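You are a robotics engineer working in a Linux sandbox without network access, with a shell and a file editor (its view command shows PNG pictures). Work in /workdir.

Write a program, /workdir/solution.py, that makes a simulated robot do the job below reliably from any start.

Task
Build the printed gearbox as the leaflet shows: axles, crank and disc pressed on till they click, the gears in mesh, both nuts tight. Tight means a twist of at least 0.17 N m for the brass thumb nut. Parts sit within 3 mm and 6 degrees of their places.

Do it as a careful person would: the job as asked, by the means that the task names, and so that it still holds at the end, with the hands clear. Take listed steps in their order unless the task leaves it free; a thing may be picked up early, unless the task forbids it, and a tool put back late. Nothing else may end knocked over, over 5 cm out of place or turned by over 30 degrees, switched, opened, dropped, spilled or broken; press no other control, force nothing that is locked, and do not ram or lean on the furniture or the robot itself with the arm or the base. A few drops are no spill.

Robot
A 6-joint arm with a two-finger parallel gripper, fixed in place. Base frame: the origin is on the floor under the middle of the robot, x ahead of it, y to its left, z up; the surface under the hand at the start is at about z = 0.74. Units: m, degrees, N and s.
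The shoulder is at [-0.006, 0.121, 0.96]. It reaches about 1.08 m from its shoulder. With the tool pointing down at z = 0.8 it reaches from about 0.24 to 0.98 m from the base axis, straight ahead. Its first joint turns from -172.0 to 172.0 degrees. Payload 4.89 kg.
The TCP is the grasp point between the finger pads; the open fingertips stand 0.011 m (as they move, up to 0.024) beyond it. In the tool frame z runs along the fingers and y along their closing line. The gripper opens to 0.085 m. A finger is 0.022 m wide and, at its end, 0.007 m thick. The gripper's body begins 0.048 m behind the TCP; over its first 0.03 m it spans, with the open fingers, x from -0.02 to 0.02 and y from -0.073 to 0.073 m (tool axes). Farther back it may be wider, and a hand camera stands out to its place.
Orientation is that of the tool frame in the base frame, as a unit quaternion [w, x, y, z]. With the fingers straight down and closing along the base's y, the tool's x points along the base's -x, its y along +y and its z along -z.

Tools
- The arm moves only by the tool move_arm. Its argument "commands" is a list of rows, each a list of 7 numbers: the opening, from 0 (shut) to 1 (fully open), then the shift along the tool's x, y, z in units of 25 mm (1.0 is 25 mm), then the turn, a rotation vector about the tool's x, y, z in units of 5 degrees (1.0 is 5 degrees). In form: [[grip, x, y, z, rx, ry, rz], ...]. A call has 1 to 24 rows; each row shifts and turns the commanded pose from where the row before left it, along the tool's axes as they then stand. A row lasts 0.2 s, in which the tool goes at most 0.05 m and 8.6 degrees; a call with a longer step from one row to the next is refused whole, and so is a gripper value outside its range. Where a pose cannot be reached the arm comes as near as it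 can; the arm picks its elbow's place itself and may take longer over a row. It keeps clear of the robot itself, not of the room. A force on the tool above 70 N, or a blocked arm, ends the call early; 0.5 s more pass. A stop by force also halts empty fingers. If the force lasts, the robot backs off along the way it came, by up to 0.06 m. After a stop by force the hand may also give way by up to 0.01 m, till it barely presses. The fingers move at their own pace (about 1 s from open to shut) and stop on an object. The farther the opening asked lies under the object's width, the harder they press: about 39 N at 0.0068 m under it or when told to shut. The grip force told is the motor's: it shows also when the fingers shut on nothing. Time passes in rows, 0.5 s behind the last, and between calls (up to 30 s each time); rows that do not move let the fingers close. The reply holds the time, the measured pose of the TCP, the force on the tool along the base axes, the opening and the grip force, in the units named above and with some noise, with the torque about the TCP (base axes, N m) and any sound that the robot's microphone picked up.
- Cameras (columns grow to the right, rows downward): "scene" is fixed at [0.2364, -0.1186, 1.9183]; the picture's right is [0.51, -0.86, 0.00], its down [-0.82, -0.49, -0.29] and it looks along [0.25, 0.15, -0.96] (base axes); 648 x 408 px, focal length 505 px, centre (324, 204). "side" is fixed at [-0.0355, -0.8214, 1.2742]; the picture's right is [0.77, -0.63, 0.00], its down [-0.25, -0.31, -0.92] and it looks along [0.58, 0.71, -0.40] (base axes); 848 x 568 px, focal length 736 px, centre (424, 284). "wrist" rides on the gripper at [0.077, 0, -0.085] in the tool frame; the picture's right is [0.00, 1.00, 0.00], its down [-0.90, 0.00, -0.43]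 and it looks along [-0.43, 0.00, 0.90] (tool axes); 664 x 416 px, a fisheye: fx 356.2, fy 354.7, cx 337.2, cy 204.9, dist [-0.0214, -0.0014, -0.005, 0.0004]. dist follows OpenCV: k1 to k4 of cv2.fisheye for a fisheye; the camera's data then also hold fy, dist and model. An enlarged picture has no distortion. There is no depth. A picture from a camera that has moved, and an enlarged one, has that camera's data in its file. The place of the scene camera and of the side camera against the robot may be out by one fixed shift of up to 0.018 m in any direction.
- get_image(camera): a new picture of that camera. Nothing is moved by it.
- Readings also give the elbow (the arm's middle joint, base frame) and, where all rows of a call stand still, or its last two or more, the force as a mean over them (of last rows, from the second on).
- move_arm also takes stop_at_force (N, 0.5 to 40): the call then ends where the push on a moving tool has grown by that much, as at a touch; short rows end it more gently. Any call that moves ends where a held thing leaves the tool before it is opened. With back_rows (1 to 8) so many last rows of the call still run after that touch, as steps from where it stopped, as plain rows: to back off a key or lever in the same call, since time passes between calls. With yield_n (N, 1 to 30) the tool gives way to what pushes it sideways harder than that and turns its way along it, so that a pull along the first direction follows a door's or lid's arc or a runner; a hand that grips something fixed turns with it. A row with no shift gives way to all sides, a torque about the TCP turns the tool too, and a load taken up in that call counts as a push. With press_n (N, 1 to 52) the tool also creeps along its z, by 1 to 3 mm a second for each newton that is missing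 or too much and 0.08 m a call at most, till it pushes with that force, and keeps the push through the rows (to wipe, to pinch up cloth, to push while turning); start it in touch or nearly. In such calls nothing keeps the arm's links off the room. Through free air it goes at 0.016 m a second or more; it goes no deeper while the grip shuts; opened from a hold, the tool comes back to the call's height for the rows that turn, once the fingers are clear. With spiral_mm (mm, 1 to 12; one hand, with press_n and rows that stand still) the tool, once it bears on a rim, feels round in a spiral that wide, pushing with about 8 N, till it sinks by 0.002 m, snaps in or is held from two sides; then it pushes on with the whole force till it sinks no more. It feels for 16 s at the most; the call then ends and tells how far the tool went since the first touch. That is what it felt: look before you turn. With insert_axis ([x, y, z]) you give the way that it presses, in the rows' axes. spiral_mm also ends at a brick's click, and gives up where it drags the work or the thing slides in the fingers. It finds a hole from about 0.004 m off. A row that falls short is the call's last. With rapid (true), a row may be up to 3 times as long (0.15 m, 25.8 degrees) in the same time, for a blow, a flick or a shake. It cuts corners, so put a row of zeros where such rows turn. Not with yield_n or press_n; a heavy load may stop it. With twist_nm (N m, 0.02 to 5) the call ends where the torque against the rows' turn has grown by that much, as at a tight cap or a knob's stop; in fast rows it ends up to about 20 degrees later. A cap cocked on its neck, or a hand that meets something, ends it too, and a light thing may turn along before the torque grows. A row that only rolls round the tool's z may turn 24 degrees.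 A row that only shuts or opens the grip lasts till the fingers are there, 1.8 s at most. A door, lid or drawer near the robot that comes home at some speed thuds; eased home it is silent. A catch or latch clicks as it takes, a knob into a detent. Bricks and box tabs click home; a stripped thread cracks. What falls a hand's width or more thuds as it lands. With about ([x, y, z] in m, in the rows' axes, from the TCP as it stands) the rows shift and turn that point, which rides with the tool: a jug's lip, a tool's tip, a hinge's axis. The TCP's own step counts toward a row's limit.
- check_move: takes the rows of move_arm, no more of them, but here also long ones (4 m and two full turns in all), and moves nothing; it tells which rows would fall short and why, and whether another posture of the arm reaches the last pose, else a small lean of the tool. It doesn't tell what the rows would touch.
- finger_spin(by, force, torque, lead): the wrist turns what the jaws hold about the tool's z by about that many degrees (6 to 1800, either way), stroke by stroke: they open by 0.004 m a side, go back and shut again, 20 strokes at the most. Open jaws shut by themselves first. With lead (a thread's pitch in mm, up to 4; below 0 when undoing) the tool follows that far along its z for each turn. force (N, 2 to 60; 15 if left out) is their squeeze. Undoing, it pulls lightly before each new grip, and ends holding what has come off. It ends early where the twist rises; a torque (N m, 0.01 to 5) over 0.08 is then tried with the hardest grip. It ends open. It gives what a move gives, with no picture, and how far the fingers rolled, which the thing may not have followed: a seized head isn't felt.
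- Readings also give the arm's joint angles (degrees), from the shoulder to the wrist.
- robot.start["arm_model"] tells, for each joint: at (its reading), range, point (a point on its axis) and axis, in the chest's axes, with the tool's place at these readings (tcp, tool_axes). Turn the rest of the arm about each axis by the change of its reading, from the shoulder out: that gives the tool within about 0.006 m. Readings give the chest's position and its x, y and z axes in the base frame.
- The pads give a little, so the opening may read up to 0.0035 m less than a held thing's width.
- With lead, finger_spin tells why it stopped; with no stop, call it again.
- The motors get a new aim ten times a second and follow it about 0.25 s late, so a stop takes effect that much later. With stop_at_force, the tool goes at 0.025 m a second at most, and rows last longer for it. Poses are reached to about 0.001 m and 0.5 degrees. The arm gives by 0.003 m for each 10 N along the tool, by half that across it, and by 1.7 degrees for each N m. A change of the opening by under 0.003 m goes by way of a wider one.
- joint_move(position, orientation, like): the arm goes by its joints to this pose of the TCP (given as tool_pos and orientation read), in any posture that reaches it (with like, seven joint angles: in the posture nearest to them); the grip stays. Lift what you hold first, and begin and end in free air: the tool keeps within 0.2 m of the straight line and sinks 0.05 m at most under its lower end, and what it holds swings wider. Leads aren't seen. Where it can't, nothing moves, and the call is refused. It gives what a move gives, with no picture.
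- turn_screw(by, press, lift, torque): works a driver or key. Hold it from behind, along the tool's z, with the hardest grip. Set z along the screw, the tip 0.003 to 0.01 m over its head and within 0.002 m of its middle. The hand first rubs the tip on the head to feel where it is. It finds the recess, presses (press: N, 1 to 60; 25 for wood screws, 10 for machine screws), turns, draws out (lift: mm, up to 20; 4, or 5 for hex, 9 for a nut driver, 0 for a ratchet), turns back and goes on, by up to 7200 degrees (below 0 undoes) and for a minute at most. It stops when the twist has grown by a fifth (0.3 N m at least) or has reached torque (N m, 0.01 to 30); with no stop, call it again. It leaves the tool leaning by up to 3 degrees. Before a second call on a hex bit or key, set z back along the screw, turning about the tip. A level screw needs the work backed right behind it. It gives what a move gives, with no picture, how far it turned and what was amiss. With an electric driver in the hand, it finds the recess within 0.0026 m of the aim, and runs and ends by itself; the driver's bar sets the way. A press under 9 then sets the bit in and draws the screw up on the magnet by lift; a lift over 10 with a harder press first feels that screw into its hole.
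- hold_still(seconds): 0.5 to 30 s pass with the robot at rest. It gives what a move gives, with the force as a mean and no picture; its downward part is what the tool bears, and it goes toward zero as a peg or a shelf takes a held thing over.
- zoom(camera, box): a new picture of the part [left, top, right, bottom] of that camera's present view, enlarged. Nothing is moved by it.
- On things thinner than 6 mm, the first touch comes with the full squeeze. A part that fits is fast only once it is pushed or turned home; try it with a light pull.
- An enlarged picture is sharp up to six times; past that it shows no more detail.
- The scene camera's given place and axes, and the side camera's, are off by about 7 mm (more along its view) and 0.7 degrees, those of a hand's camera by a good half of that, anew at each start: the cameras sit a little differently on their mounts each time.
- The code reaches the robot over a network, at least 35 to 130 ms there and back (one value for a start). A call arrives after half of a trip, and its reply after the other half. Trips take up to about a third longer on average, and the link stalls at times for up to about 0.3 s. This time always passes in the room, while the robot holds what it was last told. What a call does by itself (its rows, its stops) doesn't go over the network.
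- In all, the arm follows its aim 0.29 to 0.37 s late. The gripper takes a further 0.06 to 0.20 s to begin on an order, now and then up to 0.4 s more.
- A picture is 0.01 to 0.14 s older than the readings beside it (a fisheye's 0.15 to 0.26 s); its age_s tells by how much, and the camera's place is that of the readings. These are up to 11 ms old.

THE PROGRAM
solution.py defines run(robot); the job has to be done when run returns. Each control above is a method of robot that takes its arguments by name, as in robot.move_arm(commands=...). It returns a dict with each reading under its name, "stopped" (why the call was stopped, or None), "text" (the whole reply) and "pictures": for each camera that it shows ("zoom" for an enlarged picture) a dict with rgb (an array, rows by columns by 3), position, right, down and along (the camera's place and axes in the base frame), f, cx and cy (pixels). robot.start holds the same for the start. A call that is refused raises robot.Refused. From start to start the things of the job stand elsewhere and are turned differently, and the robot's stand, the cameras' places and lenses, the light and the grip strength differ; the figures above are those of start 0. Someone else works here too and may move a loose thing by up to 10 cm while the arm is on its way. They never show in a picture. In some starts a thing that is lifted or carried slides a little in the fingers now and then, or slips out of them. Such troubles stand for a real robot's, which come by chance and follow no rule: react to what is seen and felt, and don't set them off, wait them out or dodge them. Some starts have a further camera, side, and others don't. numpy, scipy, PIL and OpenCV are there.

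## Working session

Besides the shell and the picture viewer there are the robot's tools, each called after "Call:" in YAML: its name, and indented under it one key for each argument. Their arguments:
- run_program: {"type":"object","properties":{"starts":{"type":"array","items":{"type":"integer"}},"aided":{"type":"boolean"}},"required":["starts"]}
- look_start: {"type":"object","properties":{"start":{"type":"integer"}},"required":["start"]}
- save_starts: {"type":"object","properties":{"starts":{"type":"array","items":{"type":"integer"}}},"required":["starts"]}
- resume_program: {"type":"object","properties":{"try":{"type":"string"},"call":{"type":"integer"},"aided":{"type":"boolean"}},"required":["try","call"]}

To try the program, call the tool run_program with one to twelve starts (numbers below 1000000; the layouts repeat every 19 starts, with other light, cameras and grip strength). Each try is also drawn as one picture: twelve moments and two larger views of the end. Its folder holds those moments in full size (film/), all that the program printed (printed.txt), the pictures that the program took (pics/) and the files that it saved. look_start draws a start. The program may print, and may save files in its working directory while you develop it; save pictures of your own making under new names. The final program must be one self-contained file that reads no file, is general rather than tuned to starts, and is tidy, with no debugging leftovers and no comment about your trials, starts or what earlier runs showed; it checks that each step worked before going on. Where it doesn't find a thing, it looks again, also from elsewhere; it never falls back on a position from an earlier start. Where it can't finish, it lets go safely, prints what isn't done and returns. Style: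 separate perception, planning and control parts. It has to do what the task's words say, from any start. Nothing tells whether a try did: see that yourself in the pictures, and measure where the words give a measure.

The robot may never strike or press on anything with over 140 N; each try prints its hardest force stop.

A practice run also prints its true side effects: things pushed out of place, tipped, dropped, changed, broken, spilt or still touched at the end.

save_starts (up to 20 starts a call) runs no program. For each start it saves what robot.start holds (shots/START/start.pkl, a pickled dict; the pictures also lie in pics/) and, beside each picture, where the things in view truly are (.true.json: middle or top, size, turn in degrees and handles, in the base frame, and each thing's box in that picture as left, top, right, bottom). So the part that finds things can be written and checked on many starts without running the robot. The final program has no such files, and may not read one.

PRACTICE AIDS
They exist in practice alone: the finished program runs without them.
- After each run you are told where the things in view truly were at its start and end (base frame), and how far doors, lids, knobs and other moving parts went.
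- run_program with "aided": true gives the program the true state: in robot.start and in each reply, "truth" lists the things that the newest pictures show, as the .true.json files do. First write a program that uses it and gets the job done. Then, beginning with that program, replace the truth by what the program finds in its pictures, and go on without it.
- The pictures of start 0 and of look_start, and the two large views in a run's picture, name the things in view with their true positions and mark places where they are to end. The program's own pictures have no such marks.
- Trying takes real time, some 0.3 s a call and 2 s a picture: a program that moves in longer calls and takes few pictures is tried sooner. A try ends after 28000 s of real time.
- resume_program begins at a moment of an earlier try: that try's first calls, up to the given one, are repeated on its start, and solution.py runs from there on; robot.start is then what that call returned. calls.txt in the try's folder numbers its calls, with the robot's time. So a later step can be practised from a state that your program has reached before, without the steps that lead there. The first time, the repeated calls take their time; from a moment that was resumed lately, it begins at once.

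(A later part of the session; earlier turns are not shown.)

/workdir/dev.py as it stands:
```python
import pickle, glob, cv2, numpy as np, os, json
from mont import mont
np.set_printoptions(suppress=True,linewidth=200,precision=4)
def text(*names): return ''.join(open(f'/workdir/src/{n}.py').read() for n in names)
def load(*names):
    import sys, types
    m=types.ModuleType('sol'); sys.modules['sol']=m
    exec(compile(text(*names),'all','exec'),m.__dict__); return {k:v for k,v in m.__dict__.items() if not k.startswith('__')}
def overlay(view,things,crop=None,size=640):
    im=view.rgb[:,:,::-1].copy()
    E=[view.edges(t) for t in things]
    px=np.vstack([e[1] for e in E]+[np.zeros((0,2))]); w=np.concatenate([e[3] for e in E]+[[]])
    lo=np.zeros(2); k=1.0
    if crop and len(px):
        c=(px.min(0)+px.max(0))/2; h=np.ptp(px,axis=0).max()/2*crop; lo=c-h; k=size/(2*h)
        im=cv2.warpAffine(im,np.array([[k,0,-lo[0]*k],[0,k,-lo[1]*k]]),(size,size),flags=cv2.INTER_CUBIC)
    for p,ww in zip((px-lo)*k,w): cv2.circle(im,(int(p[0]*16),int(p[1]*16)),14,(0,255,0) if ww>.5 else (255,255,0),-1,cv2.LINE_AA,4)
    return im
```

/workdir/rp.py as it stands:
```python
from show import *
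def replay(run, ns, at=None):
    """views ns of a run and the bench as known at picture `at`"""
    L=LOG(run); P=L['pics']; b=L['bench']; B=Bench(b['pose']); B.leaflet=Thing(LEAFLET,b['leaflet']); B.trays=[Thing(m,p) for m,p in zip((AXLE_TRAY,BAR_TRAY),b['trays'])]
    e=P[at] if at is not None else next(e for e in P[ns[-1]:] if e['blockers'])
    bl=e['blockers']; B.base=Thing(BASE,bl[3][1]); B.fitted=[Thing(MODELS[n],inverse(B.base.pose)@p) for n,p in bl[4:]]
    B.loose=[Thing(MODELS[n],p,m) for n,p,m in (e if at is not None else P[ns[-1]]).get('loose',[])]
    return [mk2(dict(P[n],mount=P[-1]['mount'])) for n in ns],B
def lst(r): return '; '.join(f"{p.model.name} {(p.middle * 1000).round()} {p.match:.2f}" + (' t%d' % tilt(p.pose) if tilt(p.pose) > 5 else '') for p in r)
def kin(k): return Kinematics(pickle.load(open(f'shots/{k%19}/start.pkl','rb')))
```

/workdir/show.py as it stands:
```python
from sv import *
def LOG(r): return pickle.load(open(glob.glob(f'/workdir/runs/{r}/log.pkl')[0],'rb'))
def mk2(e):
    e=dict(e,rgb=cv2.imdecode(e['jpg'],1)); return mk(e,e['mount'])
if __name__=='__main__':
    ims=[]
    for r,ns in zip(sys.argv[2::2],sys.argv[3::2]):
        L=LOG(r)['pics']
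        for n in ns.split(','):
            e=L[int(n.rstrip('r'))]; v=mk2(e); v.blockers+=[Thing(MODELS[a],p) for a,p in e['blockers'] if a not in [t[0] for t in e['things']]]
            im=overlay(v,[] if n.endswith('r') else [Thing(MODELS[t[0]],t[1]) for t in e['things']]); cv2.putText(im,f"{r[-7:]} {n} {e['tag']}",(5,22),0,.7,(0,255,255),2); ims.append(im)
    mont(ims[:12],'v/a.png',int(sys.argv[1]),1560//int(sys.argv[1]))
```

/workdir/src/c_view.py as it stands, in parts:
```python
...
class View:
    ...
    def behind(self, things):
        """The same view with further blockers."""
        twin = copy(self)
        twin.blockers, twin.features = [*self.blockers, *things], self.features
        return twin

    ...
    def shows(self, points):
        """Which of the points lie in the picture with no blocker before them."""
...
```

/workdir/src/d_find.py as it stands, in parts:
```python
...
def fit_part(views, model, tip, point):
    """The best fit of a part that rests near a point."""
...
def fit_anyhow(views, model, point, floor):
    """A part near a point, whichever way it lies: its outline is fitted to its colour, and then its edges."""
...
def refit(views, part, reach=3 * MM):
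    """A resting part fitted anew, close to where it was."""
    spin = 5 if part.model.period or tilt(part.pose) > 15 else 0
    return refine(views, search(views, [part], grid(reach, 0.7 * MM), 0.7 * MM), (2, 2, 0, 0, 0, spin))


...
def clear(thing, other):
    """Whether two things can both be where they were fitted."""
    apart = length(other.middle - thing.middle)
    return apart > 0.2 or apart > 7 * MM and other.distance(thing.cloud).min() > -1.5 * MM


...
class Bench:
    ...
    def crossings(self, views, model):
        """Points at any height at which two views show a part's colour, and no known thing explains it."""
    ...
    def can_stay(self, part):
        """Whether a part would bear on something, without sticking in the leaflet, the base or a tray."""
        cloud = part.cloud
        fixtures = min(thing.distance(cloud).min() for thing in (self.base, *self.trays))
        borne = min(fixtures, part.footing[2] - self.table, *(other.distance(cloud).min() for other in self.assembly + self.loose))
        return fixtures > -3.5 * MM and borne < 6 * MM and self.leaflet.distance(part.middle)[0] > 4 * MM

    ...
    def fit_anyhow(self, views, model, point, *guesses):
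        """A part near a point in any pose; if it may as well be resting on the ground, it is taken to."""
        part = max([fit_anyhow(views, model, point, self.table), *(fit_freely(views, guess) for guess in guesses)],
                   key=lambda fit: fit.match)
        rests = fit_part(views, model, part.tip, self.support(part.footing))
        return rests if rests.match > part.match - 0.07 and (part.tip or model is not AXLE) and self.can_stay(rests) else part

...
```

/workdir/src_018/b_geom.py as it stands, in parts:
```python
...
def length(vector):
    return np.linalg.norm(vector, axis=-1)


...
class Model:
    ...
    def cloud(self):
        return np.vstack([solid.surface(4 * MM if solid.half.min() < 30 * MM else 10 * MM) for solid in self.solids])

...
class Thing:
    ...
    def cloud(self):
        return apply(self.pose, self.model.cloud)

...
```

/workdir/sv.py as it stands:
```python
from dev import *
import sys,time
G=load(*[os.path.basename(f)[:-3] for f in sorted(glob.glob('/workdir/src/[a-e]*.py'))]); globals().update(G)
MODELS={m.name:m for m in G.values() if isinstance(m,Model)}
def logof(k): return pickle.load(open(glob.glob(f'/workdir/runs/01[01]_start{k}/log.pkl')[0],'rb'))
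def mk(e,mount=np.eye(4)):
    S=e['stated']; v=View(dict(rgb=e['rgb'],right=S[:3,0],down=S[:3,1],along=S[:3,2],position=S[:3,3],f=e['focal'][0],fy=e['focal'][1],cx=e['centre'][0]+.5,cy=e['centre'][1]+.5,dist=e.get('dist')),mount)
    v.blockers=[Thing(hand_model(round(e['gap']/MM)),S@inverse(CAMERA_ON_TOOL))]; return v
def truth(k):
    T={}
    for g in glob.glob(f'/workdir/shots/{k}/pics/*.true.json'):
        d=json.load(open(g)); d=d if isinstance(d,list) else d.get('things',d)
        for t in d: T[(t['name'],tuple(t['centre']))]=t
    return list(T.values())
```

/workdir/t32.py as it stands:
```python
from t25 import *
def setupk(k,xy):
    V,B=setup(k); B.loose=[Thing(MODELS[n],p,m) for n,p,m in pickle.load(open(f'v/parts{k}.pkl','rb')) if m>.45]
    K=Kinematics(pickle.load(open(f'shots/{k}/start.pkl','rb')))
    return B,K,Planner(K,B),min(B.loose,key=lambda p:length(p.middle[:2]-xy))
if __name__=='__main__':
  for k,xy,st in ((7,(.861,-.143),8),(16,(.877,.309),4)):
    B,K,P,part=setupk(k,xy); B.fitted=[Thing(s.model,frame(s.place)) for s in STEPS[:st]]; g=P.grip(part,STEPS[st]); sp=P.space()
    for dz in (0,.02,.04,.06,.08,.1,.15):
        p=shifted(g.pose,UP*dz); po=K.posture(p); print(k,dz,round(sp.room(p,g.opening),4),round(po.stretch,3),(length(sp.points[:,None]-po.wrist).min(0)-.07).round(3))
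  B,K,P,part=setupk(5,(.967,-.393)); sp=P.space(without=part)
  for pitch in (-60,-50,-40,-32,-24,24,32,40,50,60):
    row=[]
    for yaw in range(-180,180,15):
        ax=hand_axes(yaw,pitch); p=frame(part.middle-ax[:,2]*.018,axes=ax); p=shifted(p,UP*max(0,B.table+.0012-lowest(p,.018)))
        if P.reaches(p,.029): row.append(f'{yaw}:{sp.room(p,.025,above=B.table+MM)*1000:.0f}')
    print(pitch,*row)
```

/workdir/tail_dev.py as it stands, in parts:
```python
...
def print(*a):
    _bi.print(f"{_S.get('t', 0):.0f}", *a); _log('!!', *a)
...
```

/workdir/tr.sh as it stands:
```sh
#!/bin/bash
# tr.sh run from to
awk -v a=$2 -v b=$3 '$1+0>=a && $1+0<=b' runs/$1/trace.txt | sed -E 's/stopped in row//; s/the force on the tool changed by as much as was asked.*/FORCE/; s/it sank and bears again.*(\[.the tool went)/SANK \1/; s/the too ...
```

```bash
cd /workdir; python show.py 4 019_start53 28r,29r,66r,67r,69r,70r,71r,77r,78r,79r,80r,74r; ./tr.sh 019_start53 397 660 220 | head -90
```

```text
 397.5 send<travel [682. 92.6 868.5] F [0.0, 0.3, 0.3] Mz 0.01 gap 0.0852 0.1 
 397.5 pic 67 close_up<examine
 397.5 fit axle [670.3 50.9 765. ] yaw 74.7 tilt 90.0 m 0.73
 397.5 pic 68 revisit<choose
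 397.5 grip 3s None
 397.5 dragging 6s (46, array([ 0.052, -0.03 , 0. ]))
 409.2 send<set_fingers [682. 92.6 868.5] F [-0.7, 0.5, -0.9] Mz 0.04 gap 0.0001 20.9 
 414.8 send<travel [689. 85.5 872.4] F [-0.1, -0.8, 0.7] Mz -0.04 gap 0.0001 20.8 
 419.1 send<travel [692.6 82.3 806.5] F [0.0, 0.0, -0.2] Mz -0.01 gap 0.0001 20.9 
 421.8 send<drag [692.3 82.4 790.7] F [0.3, -0.3, 1.2] Mz 0.01 gap 0.0001 20.6 10: FORCE
 425.9 send<drag [744.6 52.8 774.9] F [-0.2, 0.6, -0.1] Mz 0.01 gap 0.0001 21.1 
 427.3 send<rise [743.2 52.9 812.1] F [0.7, 0.0, 1.0] Mz -0.04 gap 0.0001 20.8 
 429.6 send<set_fingers [743.2 52.2 812. ] F [0.1, 0.8, -0.6] Mz 0.01 gap 0.085 0.0 
 435.2 send<travel [741.3 57.3 870.4] F [0.4, 0.2, -0.9] Mz 0.0 gap 0.085 0.2 
 436.7 send<travel [739.7 58. 868.3] F [-0.4, 0.5, 0.6] Mz -0.03 gap 0.085 0.0 
 436.7 pic 69 close_up<examine
 439.9 send<travel [733.4 65.9 868.8] F [0.4, -0.8, 0.1] Mz -0.04 gap 0.085 0.1 
 439.9 pic 70 close_up<examine
 444.9 send<travel [734.8 49. 868.8] F [-0.1, -0.4, -0.8] Mz -0.01 gap 0.085 0.1 
 444.9 pic 71 close_up<examine
 444.9 fit axle [713. 87.2 743. ] yaw -75.6 tilt 90.0 m 0.01
 444.9 anyhow 2s axle [713. 87.2 743. ] yaw -75.6 tilt 90.0 m 0.01
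 444.9 !! the axle at x = 58 mm: it is no longer where it was
 448.3 send<rise [734.8 48.9 868.8] F [-0.4, -0.2, 0.2] Mz 0.02 gap 0.085 0.1 
 449.4 send<set_fingers [734.8 49. 868.8] F [-0.2, -1.0, -0.1] Mz -0.03 gap 0.085 0.0 
 452.5 send<travel [722.8 54.8 972.3] F [-0.6, -1.0, 0.3] Mz -0.02 gap 0.085 0.2 
 452.5 pic 72 scan<scan_around
 455.7 send<travel [728.8 48.7 973.3] F [-0.3, 0.8, 0.2] Mz 0.01 gap 0.085 0.1 
 455.7 pic 73 scan<scan_around
 460.7 send<travel [727.8 64.4 972.6] F [0.1, 1.0, 0.4] Mz 0.0 gap 0.085 0.1 
 460.7 pic 74 scan<scan_around
 460.7 refit thumb nut [737.5 99.1 739. ] yaw 0.0 tilt 0.0 m 0.01 moved [-3.5 0.1 0. ]
 460.7 ABSENT [[741.0, 99.0, 745.0]] ['axle', 'thumb nut']
 460.7 resting 18s thumb nut [824. 129. 745.] 0.82; axle [643. 140. 765.] 0.56 t90; axle [681. 84. 765.] 0.54 t90; axle [ 766. -186. 749.] 0.53 t90
 483.3 send<travel [833.5 131.1 848.3] F [0.3, -0.6, 0.0] Mz -0.02 gap 0.085 0.1 
 483.3 pic 75 close_up<examine
 483.3 fit thumb nut [824. 128.6 739. ] yaw 0.0 tilt 0.0 m 0.76
 486.2 send<travel [650.9 142.2 870.1] F [-0.1, 0.6, 0.2] Mz 0.0 gap 0.085 0.0 
 486.2 pic 76 close_up<examine
 486.2 fit axle [640.9 166.5 765. ] yaw -102.2 tilt 90.0 m 0.00
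 488.5 send<travel [689.5 82.2 867.1] F [-0.9, -1.1, -1.0] Mz 0.0 gap 0.085 0.1 
 488.5 pic 77 close_up<examine
 488.5 fit axle [668.8 51.1 765. ] yaw 74.6 tilt 90.0 m 0.90
 492.4 send<travel [682.7 92.2 868.4] F [-0.5, -0.5, -0.3] Mz 0.01 gap 0.085 0.0 
 492.4 pic 78 close_up<examine
 492.4 fit axle [670.9 50.5 765. ] yaw 74.8 tilt 90.0 m 0.76
 496.5 send<travel [687.8 81.9 867.7] F [0.9, -0.1, 0.2] Mz 0.0 gap 0.085 0.1 
 496.5 pic 79 close_up<examine
 496.5 fit axle [687.5 118.6 765. ] yaw -105.4 tilt 90.0 m 0.89
 500.4 send<travel [681.7 92.7 867.8] F [0.4, 0.0, 0.8] Mz -0.02 gap 0.085 0.0 
 500.4 pic 80 close_up<examine
 500.4 fit axle [670.9 50.5 765. ] yaw 74.7 tilt 90.0 m 0.71
 500.4 pic 81 revisit<choose
 500.4 grip 3s None
 500.4 dragging 6s (46, array([ 0.052, -0.03 , 0. ]))
 512.4 send<set_fingers [681.7 92.7 867.7] F [0.0, 0.7, -0.3] Mz 0.0 gap 0.0001 22.8 
 518.0 send<travel [689. 85.3 872.1] F [0.2, 0.1, 0.6] Mz -0.02 gap 0.0001 22.7 
 522.3 send<travel [691.9 81.5 805.8] F [-0.2, -0.2, -0.5] Mz 0.0 gap 0.0001 22.6 
 525.0 send<drag [694.4 81.2 790.5] F [0.9, -0.3, 2.2] Mz 0.04 gap 0.0001 22.6 10: FORCE
 529.1 send<drag [746.3 51. 776.3] F [-1.0, -1.2, 0.1] Mz 0.0 gap 0.0001 22.6 
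 530.6 send<rise [746.1 52.4 811.8] F [-0.1, 0.3, 0.1] Mz 0.04 gap 0.0001 22.5 
 532.9 send<set_fingers [746.1 52.3 811.8] F [0.3, -0.6, -0.1] Mz 0.01 gap 0.085 0.0 
 538.4 send<travel [741.8 54.8 869.1] F [1.0, -0.6, 0.4] Mz -0.01 gap 0.085 0.1 
 539.9 send<travel [741.6 54.9 868.1] F [0.1, -0.1, 0.1] Mz 0.01 gap 0.085 0.1 
 539.9 pic 82 close_up<examine
 543.1 send<travel [735.6 62.4 868.3] F [0.4, -0.1, -0.4] Mz 0.02 gap 0.085 0.1 
 543.1 pic 83 close_up<examine
 548.1 send<travel [736.5 46.7 868.4] F [-0.6, 0.0, -0.1] Mz 0.05 gap 0.085 0.1 
 548.1 pic 84 close_up<examine
 548.1 fit axle [712.9 88.1 743. ] yaw -75.5 tilt 90.0 m 0.01
 548.1 anyhow 2s axle [712.9 88.1 743. ] yaw -75.5 tilt 90.0 m 0.01
 548.1 !! the axle at x = 58 mm: it is no longer where it was
 551.5 send<rise [736.5 46.7 868.4] F [-0.3, 0.0, 0.0] Mz 0.0 gap 0.085 0.0 
 552.6 send<set_fingers [736.5 46.7 868.4] F [-0.8, 0.5, 0.8] Mz 0.01 gap 0.085 0.1 
 555.7 send<travel [725.4 54.4 973.8] F [-0.3, 0.2, -0.1] Mz -0.03 gap 0.085 0.0 
 555.7 pic 85 scan<scan_around
 558.9 send<travel [730.8 45.9 972.8] F [-0.8, -0.4, -0.3] Mz -0.01 gap 0.085 0.0 
 558.9 pic 86 scan<scan_around
 563.9 send<travel [729.3 62.9 973. ] F [-0.4, -0.4, -0.2] Mz -0.01 gap 0.085 0.0 
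 563.9 pic 87 scan<scan_around
 563.9 resting 16s axle [643. 140. 765.] 0.60 t90; axle [679. 85. 765.] 0.47 t90; axle [ 766. -185. 749.] 0.42 t90
 583.8 send<travel [651.6 142.5 867.4] F [-0.5, 0.1, 0.0] Mz 0.0 gap 0.085 0.1 
 583.8 pic 88 close_up<examine
 583.8 fit axle [641.2 107.9 765. ] yaw -255.3 tilt 90.0 m 0.00
 586.4 send<travel [687.8 83. 867.6] F [0.1, -0.4, 0.4] Mz 0.04 gap 0.085 0.1 
 586.4 pic 89 close_up<examine
 586.4 fit axle [668.1 51.3 765. ] yaw 74.7 tilt 90.0 m 0.90
 590.3 send<travel [681. 93.3 868.2] F [-0.4, 0.4, -0.5] Mz 0.0 gap 0.085 0.1 
 590.3 pic 90 close_up<examine
 590.3 fit axle [688.8 117.9 765. ] yaw -106.7 tilt 90.0 m 0.59
```

View /workdir/v/a.png

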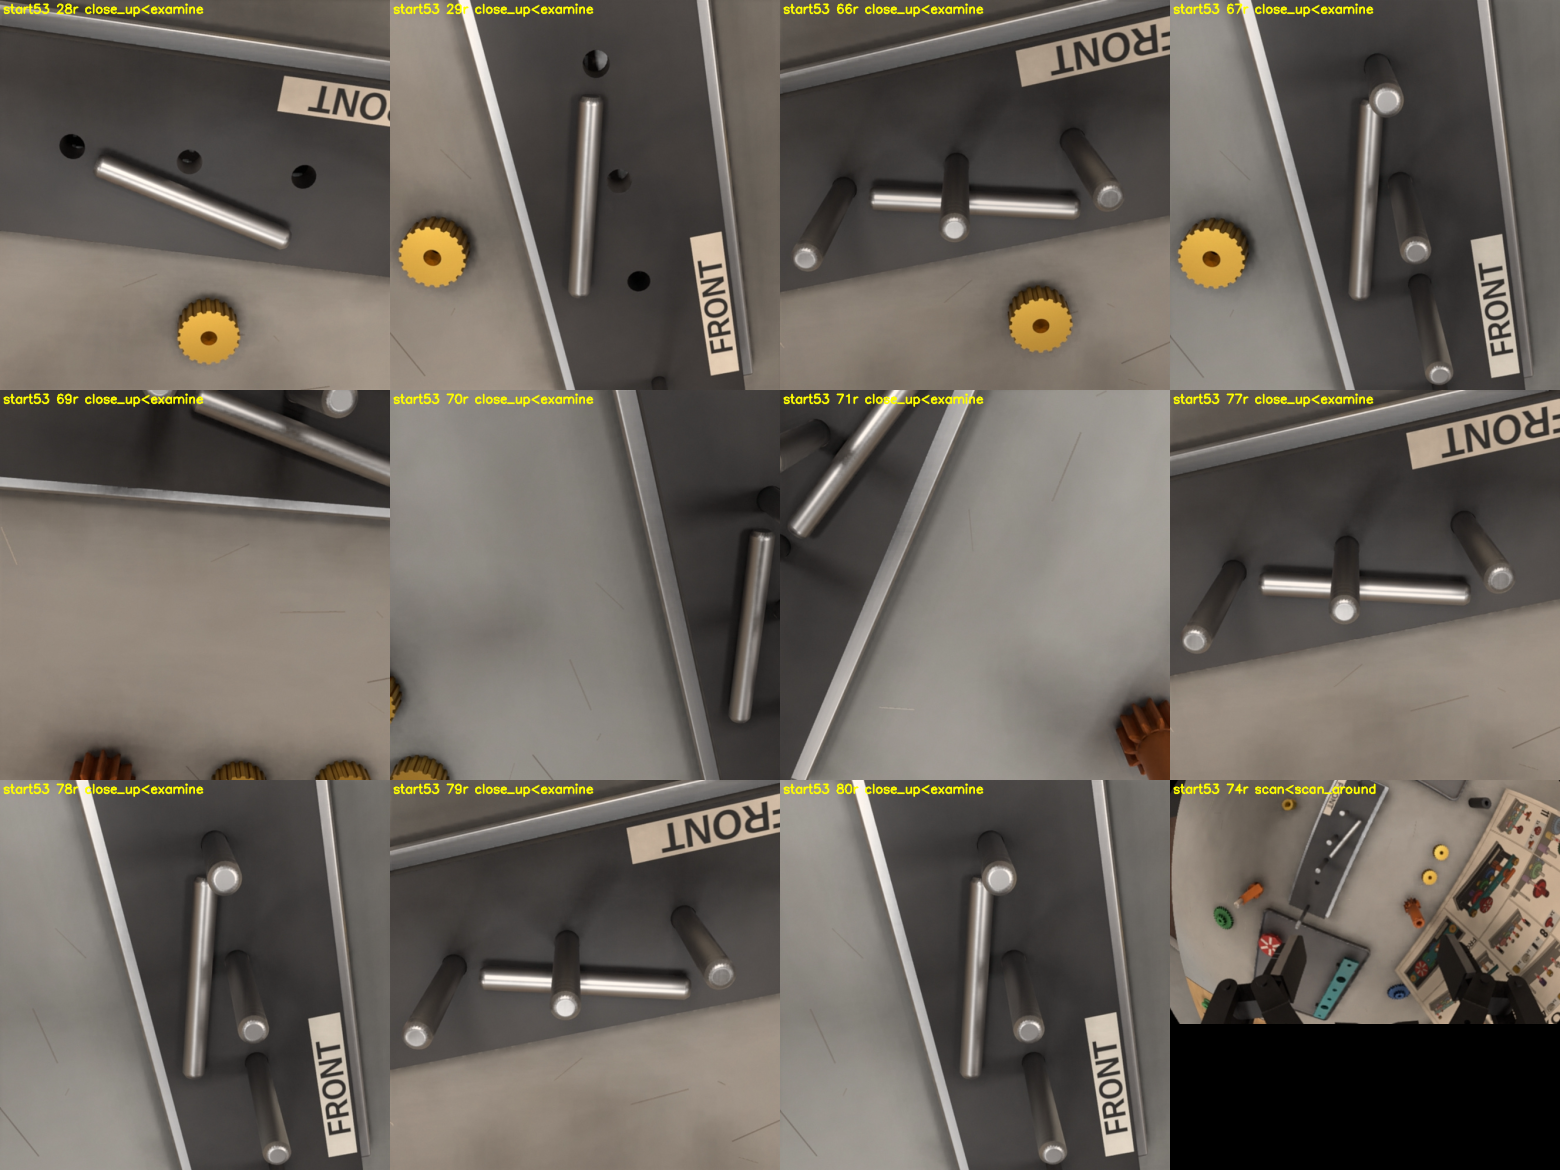

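```bash
cd /workdir; ./tr.sh 019_start54 689 910 200 | grep -v "send<" | head -70; ./tr.sh 019_start64 1537 1720 200 | grep -v "send<" | head -70
```

```text
 694.2 !! the pillar at x = 104 mm: it slipped out of the fingers
 698.8 TRUTH [389. 68. 785.] t0 y-121.0; [539. -60. 771.] t90 y138.0
 698.8 pic 131 on_pin
 698.8 base True base [467.9 -1.5 738.8] yaw -40.8 tilt 0.0 m 0.79
 698.8 on pin pillar [ 0. 0. 25.1] yaw 0.0 m 0.09
 702.8 pic 132 on_pin
 702.8 base True base [468.2 -1.1 738.8] yaw -41.0 tilt 0.0 m 0.78
 702.8 on pin pillar [ 0.1 0. 23.8] yaw 0.0 m 0.09
 709.6 pic 133 on_pin
 709.6 base True base [468.1 -1.4 738.8] yaw -41.0 tilt 0.0 m 0.79
 709.6 on pin pillar [0. 0. 9.] yaw 0.0 m 0.15
 714.4 pic 134 scan<scan_around
 717.6 pic 135 scan<scan_around
 722.6 pic 136 scan<scan_around
 722.6 resting 12s pillar [529. -21. 770.] 0.53 t90; pillar [540. -78. 770.] 0.51 t90; pillar [484. -50. 770.] 0.45 t90; pillar [691. 169. 748.] 0.40 t90
 737.3 pic 137 close_up<examine
 737.3 fit pillar [532.9 -28.5 760.8] yaw 0.0 tilt 0.0 m 0.09
 737.3 fit pillar [547.7 -40.6 769.8] yaw -221.0 tilt 90.0 m 0.09
 739.3 pic 138 close_up<examine
 739.3 fit pillar [528.5 -73. 760.8] yaw 0.0 tilt 0.0 m 0.26
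 739.3 fit pillar [ 519.8 -100.4 769.8] yaw 52.1 tilt 90.0 m 0.18
 742.7 pic 139 close_up<examine
 742.7 fit pillar [527.9 -72.9 760.8] yaw 0.0 tilt 0.0 m 0.25
 742.7 fit pillar [553.4 -66.9 769.8] yaw -137.8 tilt 90.0 m 0.12
 748.1 pic 140 close_up<examine
 748.1 fit pillar [529.1 -70.8 760.8] yaw 0.0 tilt 0.0 m 0.22
 748.1 fit pillar [556.6 -63.5 769.8] yaw -138.2 tilt 90.0 m 0.10
 748.1 fit pillar [525.3 -96.5 769.8] yaw 46.8 tilt 90.0 m 0.11
 748.1 anyhow 3s pillar [526.9 -96.9 759.2] yaw 49.1 tilt 89.8 m 0.19
 754.6 pic 141 close_up<examine
 754.6 fit pillar [481.6 -47.8 760.8] yaw 0.0 tilt 0.0 m 0.40
 754.6 fit pillar [504.3 -22.5 769.8] yaw -118.3 tilt 90.0 m 0.26
 758.1 pic 142 close_up<examine
 758.1 fit pillar [480.9 -54.2 760.8] yaw 0.0 tilt 0.0 m 0.20
 758.1 fit pillar [505.1 -76.8 769.8] yaw -221.1 tilt 90.0 m 0.23
 763.5 pic 143 close_up<examine
 763.5 fit pillar [479.8 -46.5 760.8] yaw 0.0 tilt 0.0 m 0.28
 763.5 fit pillar [474.4 -41.4 769.8] yaw -41.0 tilt 90.0 m 0.24
 763.5 fit pillar [499.5 -57.2 769.8] yaw -220.9 tilt 90.0 m 0.34
 763.5 anyhow 3s pillar [499.5 -57.2 769.8] yaw -220.9 tilt 90.0 m 0.34
 771.0 pic 144 close_up<examine
 774.2 pic 145 close_up<examine
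 779.3 pic 146 close_up<examine
 779.3 fit pillar [712.4 173.6 753.8] yaw -181.0 tilt 90.0 m 0.10
 779.3 anyhow 2s pillar [712.4 173.6 753.8] yaw -181.0 tilt 90.0 m 0.10
 779.3 stray 12s 
 798.0 pic 147 scan<scan_around
 801.8 pic 148 scan<scan_around
 805.6 pic 149 scan<scan_around
 809.5 pic 150 scan<scan_around
 809.5 resting 23s pillar [539. -60. 770.] 0.46 t90
 838.1 pic 151 close_up<examine
 838.1 fit pillar [527.3 -53.9 760.8] yaw 0.0 tilt 0.0 m 0.04
 838.1 fit pillar [547.3 -37.6 769.8] yaw -120.3 tilt 90.0 m 0.23
 841.5 pic 152 close_up<examine
 841.5 fit pillar [541.8 -62.8 760.8] yaw 0.0 tilt 0.0 m 0.16
 841.5 fit pillar [523.4 -77.3 769.8] yaw 47.9 tilt 90.0 m 0.59
 846.8 pic 153 close_up<examine
 846.8 fit pillar [527.8 -54.2 760.8] yaw 0.0 tilt 0.0 m 0.06
 846.8 fit pillar [523.4 -77.4 769.8] yaw 47.9 tilt 90.0 m 0.62
 846.8 fit pillar [554.2 -43.3 769.8] yaw -132.1 tilt 90.0 m 0.62
 846.8 anyhow 3s pillar [554.2 -43.3 769.8] yaw -132.1 tilt 90.0 m 0.62
 853.1 pic 154 close_up<examine
 853.1 fit pillar [527.8 -54.4 760.8] yaw 0.0 tilt 0.0 m 0.05
 853.1 fit pillar [546.2 -39.5 769.8] yaw -125.0 tilt 90.0 m 0.21
 856.5 pic 155 close_up<examine
 856.5 fit pillar [541.7 -62.8 760.8] yaw 0.0 tilt 0.0 m 0.16
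 856.5 fit pillar [523.1 -77.3 769.8] yaw 47.8 tilt 90.0 m 0.58
 861.9 pic 156 close_up<examine
 861.9 fit pillar [533. -49.7 760.8] yaw 0.0 tilt 0.0 m 0.10
 1544.0 !! the crank at x = -58 mm: it slipped out of the fingers
 1548.5 pic 258 on_pin
 1548.5 base True base [563.8 97. 738.9] yaw -92.5 tilt 0.0 m 0.87
 1548.5 on pin crank [-0. 0.2 5.8] yaw -162.2 m 0.33
 1552.7 pic 259 on_pin
 1552.7 base True base [563.8 97.1 738.9] yaw -92.5 tilt 0.0 m 0.65
 1552.7 on pin crank [0. 0. 7.2] yaw -22.0 m 0.23
 1558.6 pic 260 on_pin
 1558.6 base True base [563.7 97.1 738.9] yaw -92.5 tilt 0.0 m 0.88
 1558.6 on pin crank [ 0.1 -0. 4.9] yaw 15.4 m 0.26
 1564.0 pic 261 scan<scan_around
 1567.2 pic 262 scan<scan_around
 1572.2 pic 263 scan<scan_around
 1572.2 resting 0s 
 1572.2 stray 3s 
 1578.9 pic 264 scan<scan_around
 1582.7 pic 265 scan<scan_around
 1586.4 pic 266 scan<scan_around
 1590.2 pic 267 scan<scan_around
 1590.2 resting 0s 
 1590.2 stray 14s 
 1610.3 pic 268 scan<survey
 1612.9 pic 269 scan<survey
 1615.3 pic 270 scan<survey
 1618.9 pic 271 scan<survey
 1621.1 pic 272 scan<survey
 1623.7 pic 273 scan<survey
 1627.5 pic 274 scan<survey
 1630.1 pic 275 scan<survey
 1632.7 pic 276 scan<survey
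 1632.7 resting 1s 
 1632.7 stray 0s 
 1641.5 pic 277 scan<survey
 1644.2 pic 278 scan<survey
 1646.8 pic 279 scan<survey
 1650.2 pic 280 scan<survey
 1652.3 pic 281 scan<survey
 1655.0 pic 282 scan<survey
 1658.8 pic 283 scan<survey
 1661.4 pic 284 scan<survey
 1664.0 pic 285 scan<survey
 1664.0 resting 1s 
 1664.0 stray 7s 
 1680.2 pic 286 scan<survey
 1682.8 pic 287 scan<survey
 1685.6 pic 288 scan<survey
 1689.0 pic 289 scan<survey
 1691.2 pic 290 scan<survey
 1693.8 pic 291 scan<survey
 1697.7 pic 292 scan<survey
 1700.2 pic 293 scan<survey
 1702.9 pic 294 scan<survey
 1702.9 resting 1s 
 1702.9 stray 4s 
 1713.9 !! Stopped: no crank was found
 1713.9 !! Not done: the crank at x = -58 mm, the disc at x = 58 mm
```

```bash
cd /workdir; python show.py 4 019_start64 258r,259r,260r,264r 019_start54 132r,151r,152r,153r 019_start51 113r,114r,115r,118r; ./tr.sh 019_start52 1393 1930 200 | grep -v "send<" | grep -E "TRUTH|resting|stray|!!|anyhow|grip"
```

```text
 1393.2 !! the thumb nut at x = 104 mm: it slipped out of the fingers
 1423.4 resting 1s thumb nut [739. 111. 751.] 0.70 t90
 1441.2 grip 32s None
 1490.9 !! the thumb nut at x = 104 mm: it is no longer where it was
 1504.0 resting 0s thumb nut [748. 109. 751.] 0.69 t90
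 1520.8 grip 36s None
 1571.2 !! the thumb nut at x = 104 mm: it is no longer where it was
 1584.2 resting 0s thumb nut [756. 92. 745.] 0.77
 1590.8 grip 0s pitch 0 yaw 0 held [ 0. 0. 25.7] w 0.025 o 0.039 direct True cost 0.1
 1651.8 grip 0s pitch 0 yaw -4 held [ 0. 0. 25.6] w 0.026 o 0.040 direct True cost 0.0
 1662.9 !! INDUCED DROP crank row 9 of 20
 1668.0 !! the crank at x = -58 mm: it slipped out of the fingers
 1696.1 resting 0s 
 1696.1 stray 3s crank [619. 225. 753.] 0.81 t93
 1714.2 anyhow 4s crank [601.2 215. 754.4] yaw -0.5 tilt 95.4 m 0.82
 1732.6 anyhow 4s crank [601.5 214.9 753.4] yaw -8.8 tilt 95.6 m 0.80
 1732.6 grip 7s pitch 0 yaw 29 held [ 0.5 0. 20.7] w 0.026 o 0.040 direct False cost 22.4
 1781.2 anyhow 4s crank [570.9 189.2 739.2] yaw -246.3 tilt 0.0 m 0.23
 1781.2 !! the crank at x = -58 mm: it is no longer where it was
 1798.9 resting 0s 
 1798.9 stray 4s crank [581. 194. 750.] 0.81 t103
 1817.1 anyhow 4s crank [565.3 182.1 755.4] yaw -53.4 tilt 105.6 m 0.76
 1835.5 anyhow 4s crank [565.3 182. 756.1] yaw -52.0 tilt 105.2 m 0.76
 1835.5 grip 4s pitch 45 yaw 36 held [ 27.4 -33.2 40.2] w 0.012 o 0.026 direct False cost 18.9
 1876.9 grip 0s pitch 0 yaw -74 held [ 0. 0. 25.6] w 0.026 o 0.040 direct True cost 0.2
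 1923.8 !! Stopped: time cap
 1923.8 !! Not done: the crank at x = -58 mm, the disc at x = 58 mm
```

View /workdir/v/a.png

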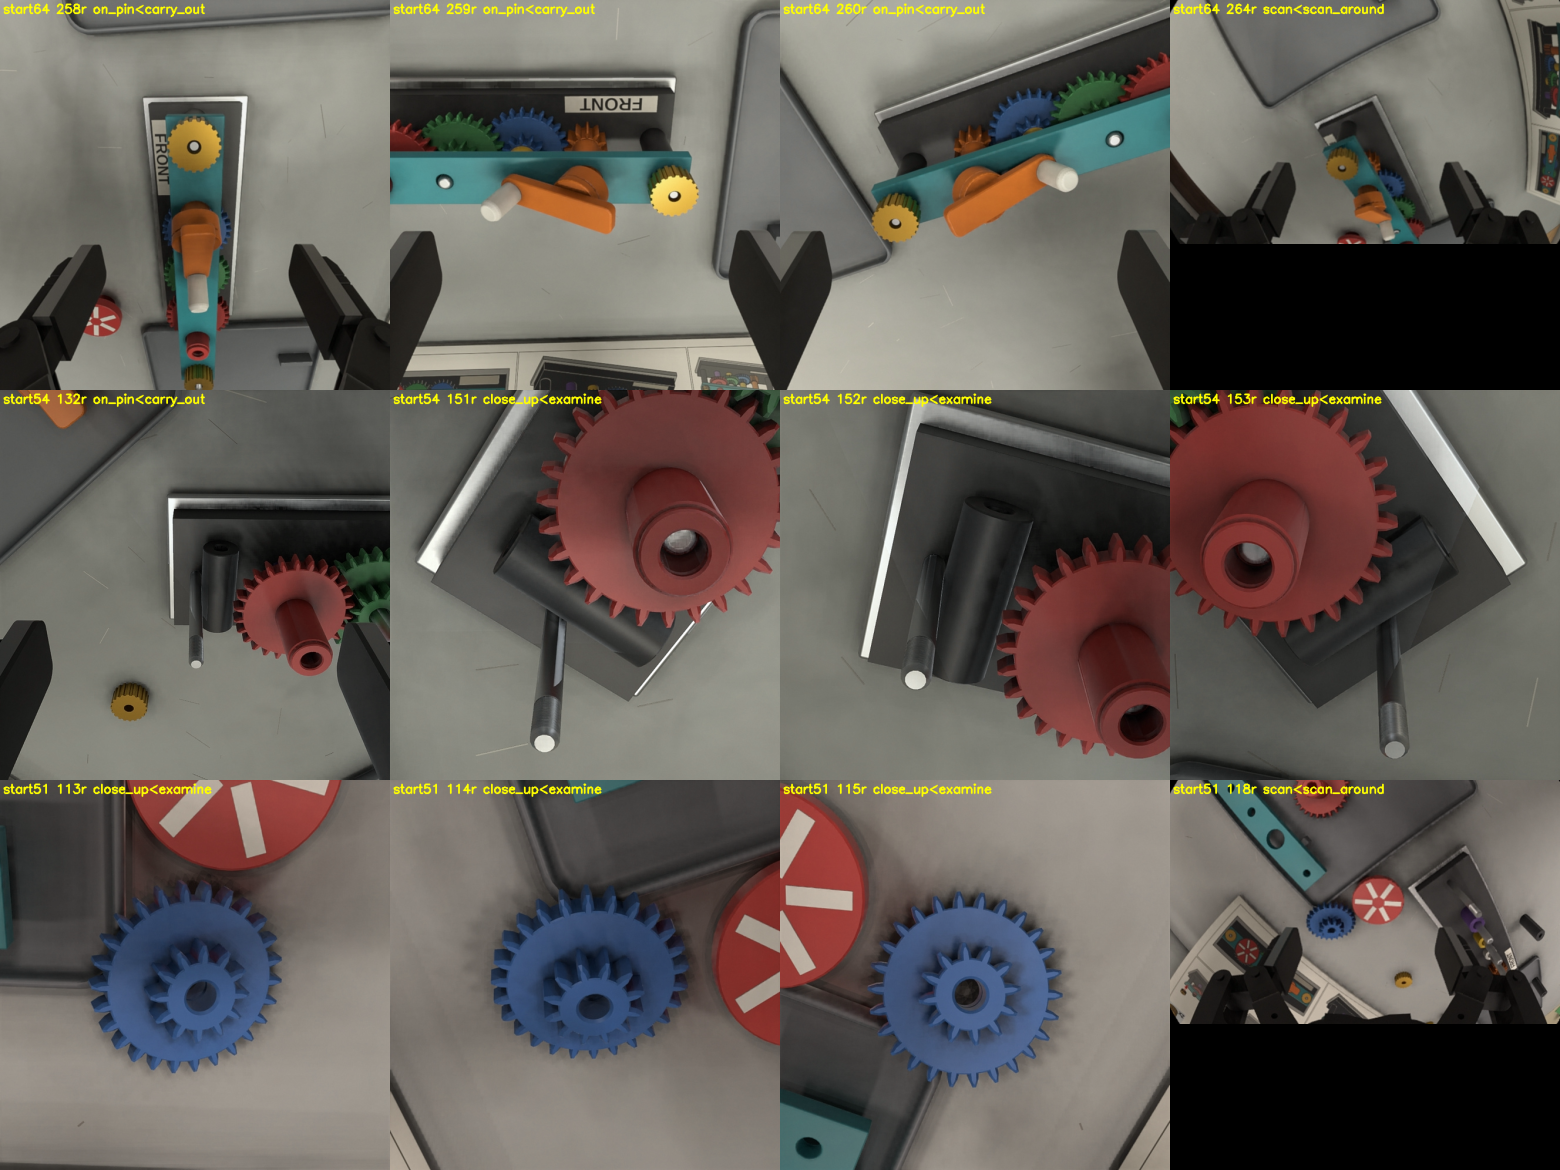

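```bash
cd /workdir; cp -r src src_019; cat sv.py | head -40; cat > t73.py <<'E'
from rp import *
import time
for run,ns in (('019_start64',[261,262,263]),('019_start64',[264,265,266,267]),('019_start51',[110,111,112]),('019_start51',[116,117,118,119])):
    views,B=replay(run,ns)
    print(run,ns,[m.name for m in B.missing])
    for part in B.loose:
        around = B.fixed + [o for o in B.loose if o is not part]
        near=[v.behind(around) for v in views if length(v.eye-part.middle)<.4]; near=[v for v in near if v.shows(part.cloud[::4]).mean()>.8]
        if near: print('  loose',lst([part]),'refit',lst([refit(near,part)]),'wide',lst([fit_part(near,part.model,part.tip,part.footing)]))
    vs=[v.behind(B.fixed+B.loose) for v in views]
    for model in B.missing:
        for p in B.crossings(vs,model)[:8]:
            f=B.fit_anyhow(sorted(vs,key=lambda v:length(v.eye-p))[:4],model,p)
            print('  ',(p*1000).round(),lst([f]),[o.model.name for o in B.assembly+B.loose if not clear(f,o)],B.can_stay(f))
E
python t73.py
```

```text
from dev import *
import sys,time
G=load(*[os.path.basename(f)[:-3] for f in sorted(glob.glob('/workdir/src/[a-e]*.py'))]); globals().update(G)
MODELS={m.name:m for m in G.values() if isinstance(m,Model)}
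def logof(k): return pickle.load(open(glob.glob(f'/workdir/runs/01[01]_start{k}/log.pkl')[0],'rb'))
def mk(e,mount=np.eye(4)):
    S=e['stated']; v=View(dict(rgb=e['rgb'],right=S[:3,0],down=S[:3,1],along=S[:3,2],position=S[:3,3],f=e['focal'][0],fy=e['focal'][1],cx=e['centre'][0]+.5,cy=e['centre'][1]+.5,dist=e.get('dist')),mount)
    v.blockers=[Thing(hand_model(round(e['gap']/MM)),S@inverse(CAMERA_ON_TOOL))]; return v
def truth(k):
    T={}
    for g in glob.glob(f'/workdir/shots/{k}/pics/*.true.json'):
        d=json.load(open(g)); d=d if isinstance(d,list) else d.get('things',d)
        for t in d: T[(t['name'],tuple(t['centre']))]=t
    return list(T.values())
019_start64 [261, 262, 263] ['crank']
  loose disc [449.  -5. 751.] 0.95 refit disc [448.  -5. 751.] 0.84 wide disc [448.  -5. 751.] 0.82
   [566. 146. 832.] crank [567. 146. 839.] 0.78 t26 ['pinion'] True
019_start64 [264, 265, 266, 267] ['crank']
  loose disc [449.  -5. 751.] 0.95 refit disc [448.  -4. 751.] 0.91 wide disc [448.  -4. 751.] 0.90
   [566. 148. 830.] crank [566. 154. 781.] 0.22 ['axle', 'pinion', 'blue gear', 'pillar'] True
   [541. 164. 803.] crank [568. 148. 821.] 0.25 t163 ['pinion', 'bridge bar'] True
   [591. 139. 807.] crank [570. 149. 827.] 0.27 t49 ['axle', 'axle', 'pinion', 'bridge bar'] True
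019_start51 [110, 111, 112] ['blue gear']
  loose thumb nut [749. 165. 745.] 0.92 refit thumb nut [749. 165. 745.] 0.83 wide thumb nut [749. 165. 745.] 0.83
  loose bridge bar [ 728. -136.  761.] 0.91 refit bridge bar [ 729. -136.  761.] 0.93 wide bridge bar [ 729. -136.  761.] 0.93
  loose disc [716.  31. 751.] 0.90 refit disc [716.  31. 751.] 0.35 wide disc [696.  35. 751.] 0.96
  loose output gear [667. -84. 765.] 0.68 refit output gear [668. -85. 765.] 0.67 wide output gear [668. -85. 765.] 0.66
   [755.  26. 750.] blue gear [755.  28. 754.] 0.70 t16 ['disc'] True
019_start51 [116, 117, 118, 119] ['blue gear']
  loose medium spacer [788. 326. 748.] 0.95 refit medium spacer [788. 327. 748.] 0.91 wide medium spacer [788. 327. 748.] 0.91
  loose thumb nut [749. 165. 745.] 0.92 refit thumb nut [749. 165. 745.] 0.73 wide thumb nut [749. 165. 745.] 0.73
  loose bridge bar [ 728. -136.  761.] 0.91 refit bridge bar [ 728. -136.  761.] 0.97 wide bridge bar [ 728. -136.  761.] 0.97
  loose pillar [550. 206. 762.] 0.90 refit pillar [550. 206. 762.] 0.94 wide pillar [550. 206. 762.] 0.94
  loose disc [716.  31. 751.] 0.90 refit disc [715.  28. 751.] 0.31 wide disc [696.  36. 751.] 0.85
  loose output gear [667. -84. 765.] 0.68 refit output gear [667. -84. 765.] 0.66 wide output gear [667. -84. 765.] 0.66
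   [755.  26. 750.] blue gear [755.  28. 755.] 0.63 t17 ['disc'] True
```

```bash
cd /workdir; cat t56.py; cat ed.py
```

```text
from t32 import *
import time
def trial(B,K,P,part,step,aim):
    log=[]
    sp=P.space(part,without=part); others=[t for t in sp.things if t is not part]
    def go(sp,aim,goals,gap,load=None):
        for g in islice(goals,10):
            if sp.route(aim,g,gap,load) is not None: return g
    v=go(sp,aim,sp.viewpoints(part.middle,.2,heading(part.middle-K.origin),20,others),WIDEST)
    if v is None: return 'no view'
    for attempt in range(4):
        g=P.grip(part,step)
        if g is None: return 'no grip, drag %s'%(P.dragging(part) is not None)
        rise=g.part.cloud[:,2].max()+8*MM-lowest(g.pose,g.width)
        if go(P.space(),v,[shifted(g.pose,UP*rise)],g.opening) is not None: break
        P.failed.append(g.pose); log.append('no way(%.0f)'%g.cost)
    else: return ' '.join(log)
    held=g.part.at(inverse(g.pose)@g.part.pose); B.forget(part); up=K.drawn_in(shifted(g.pose,UP*.03))
    r=min(P.space().room(p,g.width,held) for p in K.blend(shifted(g.pose,UP*.008),up,5*MM))
    if r<0: log.append('lift room %.1f'%(r*1000))
    if g.direct:
        s=P.seating(held,g.width,step,slack=2)
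        if s is None or go(P.space(),up,[shifted(s,UP*(HOVER-step.seat*MM))],g.width,held) is None: log.append('no way to place')
    else:
        s=P.parking(held,g.width,part.middle)
        if s is None: log.append('no parking')
        elif go(P.space(),up,[shifted(s,UP*.03)],g.width,held) is None: log.append('no way to parking')
    if g.cost>14: log.append('cost %.0f'%g.cost)
    return ' '.join(log) or ('' if g.direct else '.')
rng=np.random.default_rng(int(sys.argv[1])); n=0; ind=0
for k in range(int(sys.argv[1])%2,19,2):
    B,K,P,_=setupk(k,(0,0)); L0=list(B.loose)
    for rep in range(int(sys.argv[2])):
        loose=[p.at(p.pose) for p in L0]
        for i,step in enumerate(STEPS):
            c=sorted([p for p in loose if p.model is step.model],key=lambda p:length(p.middle-B.base.middle))
            if not c: print(k,'missing',step); continue
            part=c[0]; loose.remove(part); B.fitted=[Thing(s.model,frame(s.place)) for s in STEPS[:i]]; P.failed=[]
            if step.model is AXLE and rep: continue
            if rep and step.model is not BAR:
                for _ in range(200):
                    p=part.footing+direction(rng.uniform(0,360))*rng.uniform(.03,.1); q=resting(part.model,part.tip,rng.uniform(0,360),B.support(p))
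                    if B.holds(p) and min(t.distance(q.cloud[q.cloud[:,2]>q.footing[2]+.004]).min() for t in B.fixed+loose)>.003 and B.support(p)[2]<B.table+.01 and apply(inverse(B.leaflet.pose),p)[2]*(abs(apply(inverse(B.leaflet.pose),p)[1])<.23)>=0: part=q; break
            B.loose=loose+[part]
            aim=frame(B.base.position+UP*.16,axes=hand_axes(heading(B.base.position)))
            t=time.time(); r=trial(B,K,P,part,step,aim); n+=1; ind+=r=='.'
            if r not in ('','.'): print(k,rep,part.model.name,(part.middle*1000).round(),'r=%.2f'%length((part.middle-K.origin)[:2]),'leaf %.0f'%(1000*B.leaflet.distance(part.middle)[0]),r,'%.0fs'%(time.time()-t),flush=True)
print('trials',n,'indirect',ind)
def sub(p,*pairs):
    p='/workdir/'+p; s=open(p).read()
    for a,b in pairs:
        assert s.count(a)==1,(p,a,s.count(a)); s=s.replace(a,b)
    open(p,'w').write(s)
def between(p,a,b,new):
    p='/workdir/'+p; s=open(p).read(); i=s.index(a); j=s.index(b,i) if b else len(s); open(p,'w').write(s[:i]+new+s[j:])
```

```bash
cd /workdir; grep -H "dragging" runs/01[2-9]_*/trace.txt | awk '{print $1,$2,$3,$4,$5,$6,$7,$8,$9,$10}' | cut -c1-130 | grep -v start53 | grep -v 019_start54 | head -60
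```

```text
runs/015_start5/trace.txt: 623.5 dragging 4s (52, array([-0.03 , 0.052, 0. ]))
runs/016_start1/trace.txt: 853.3 dragging 17s (10, array([0.06, 0. , 0. ]))
runs/016_start2/trace.txt: 1076.0 dragging 22s (10, array([0.0424, 0.0424, 0. ])) 
runs/016_start2/trace.txt: 1162.6 dragging 23s (0, array([0.052, 0.03 , 0. ]))
runs/016_start2/trace.txt: 1247.3 dragging 21s (0, array([0.015, 0.026, 0. ])) 
runs/016_start2/trace.txt: 1781.2 dragging 8s (31, array([-0.06, 0. , 0. ]))
runs/019_start52/trace.txt: 1441.2 dragging 18s (0, array([ 0.0424, -0.0424, 0. ]))
runs/019_start52/trace.txt: 1520.8 dragging 19s (0, array([ 0.03 , -0.052, 0.
```

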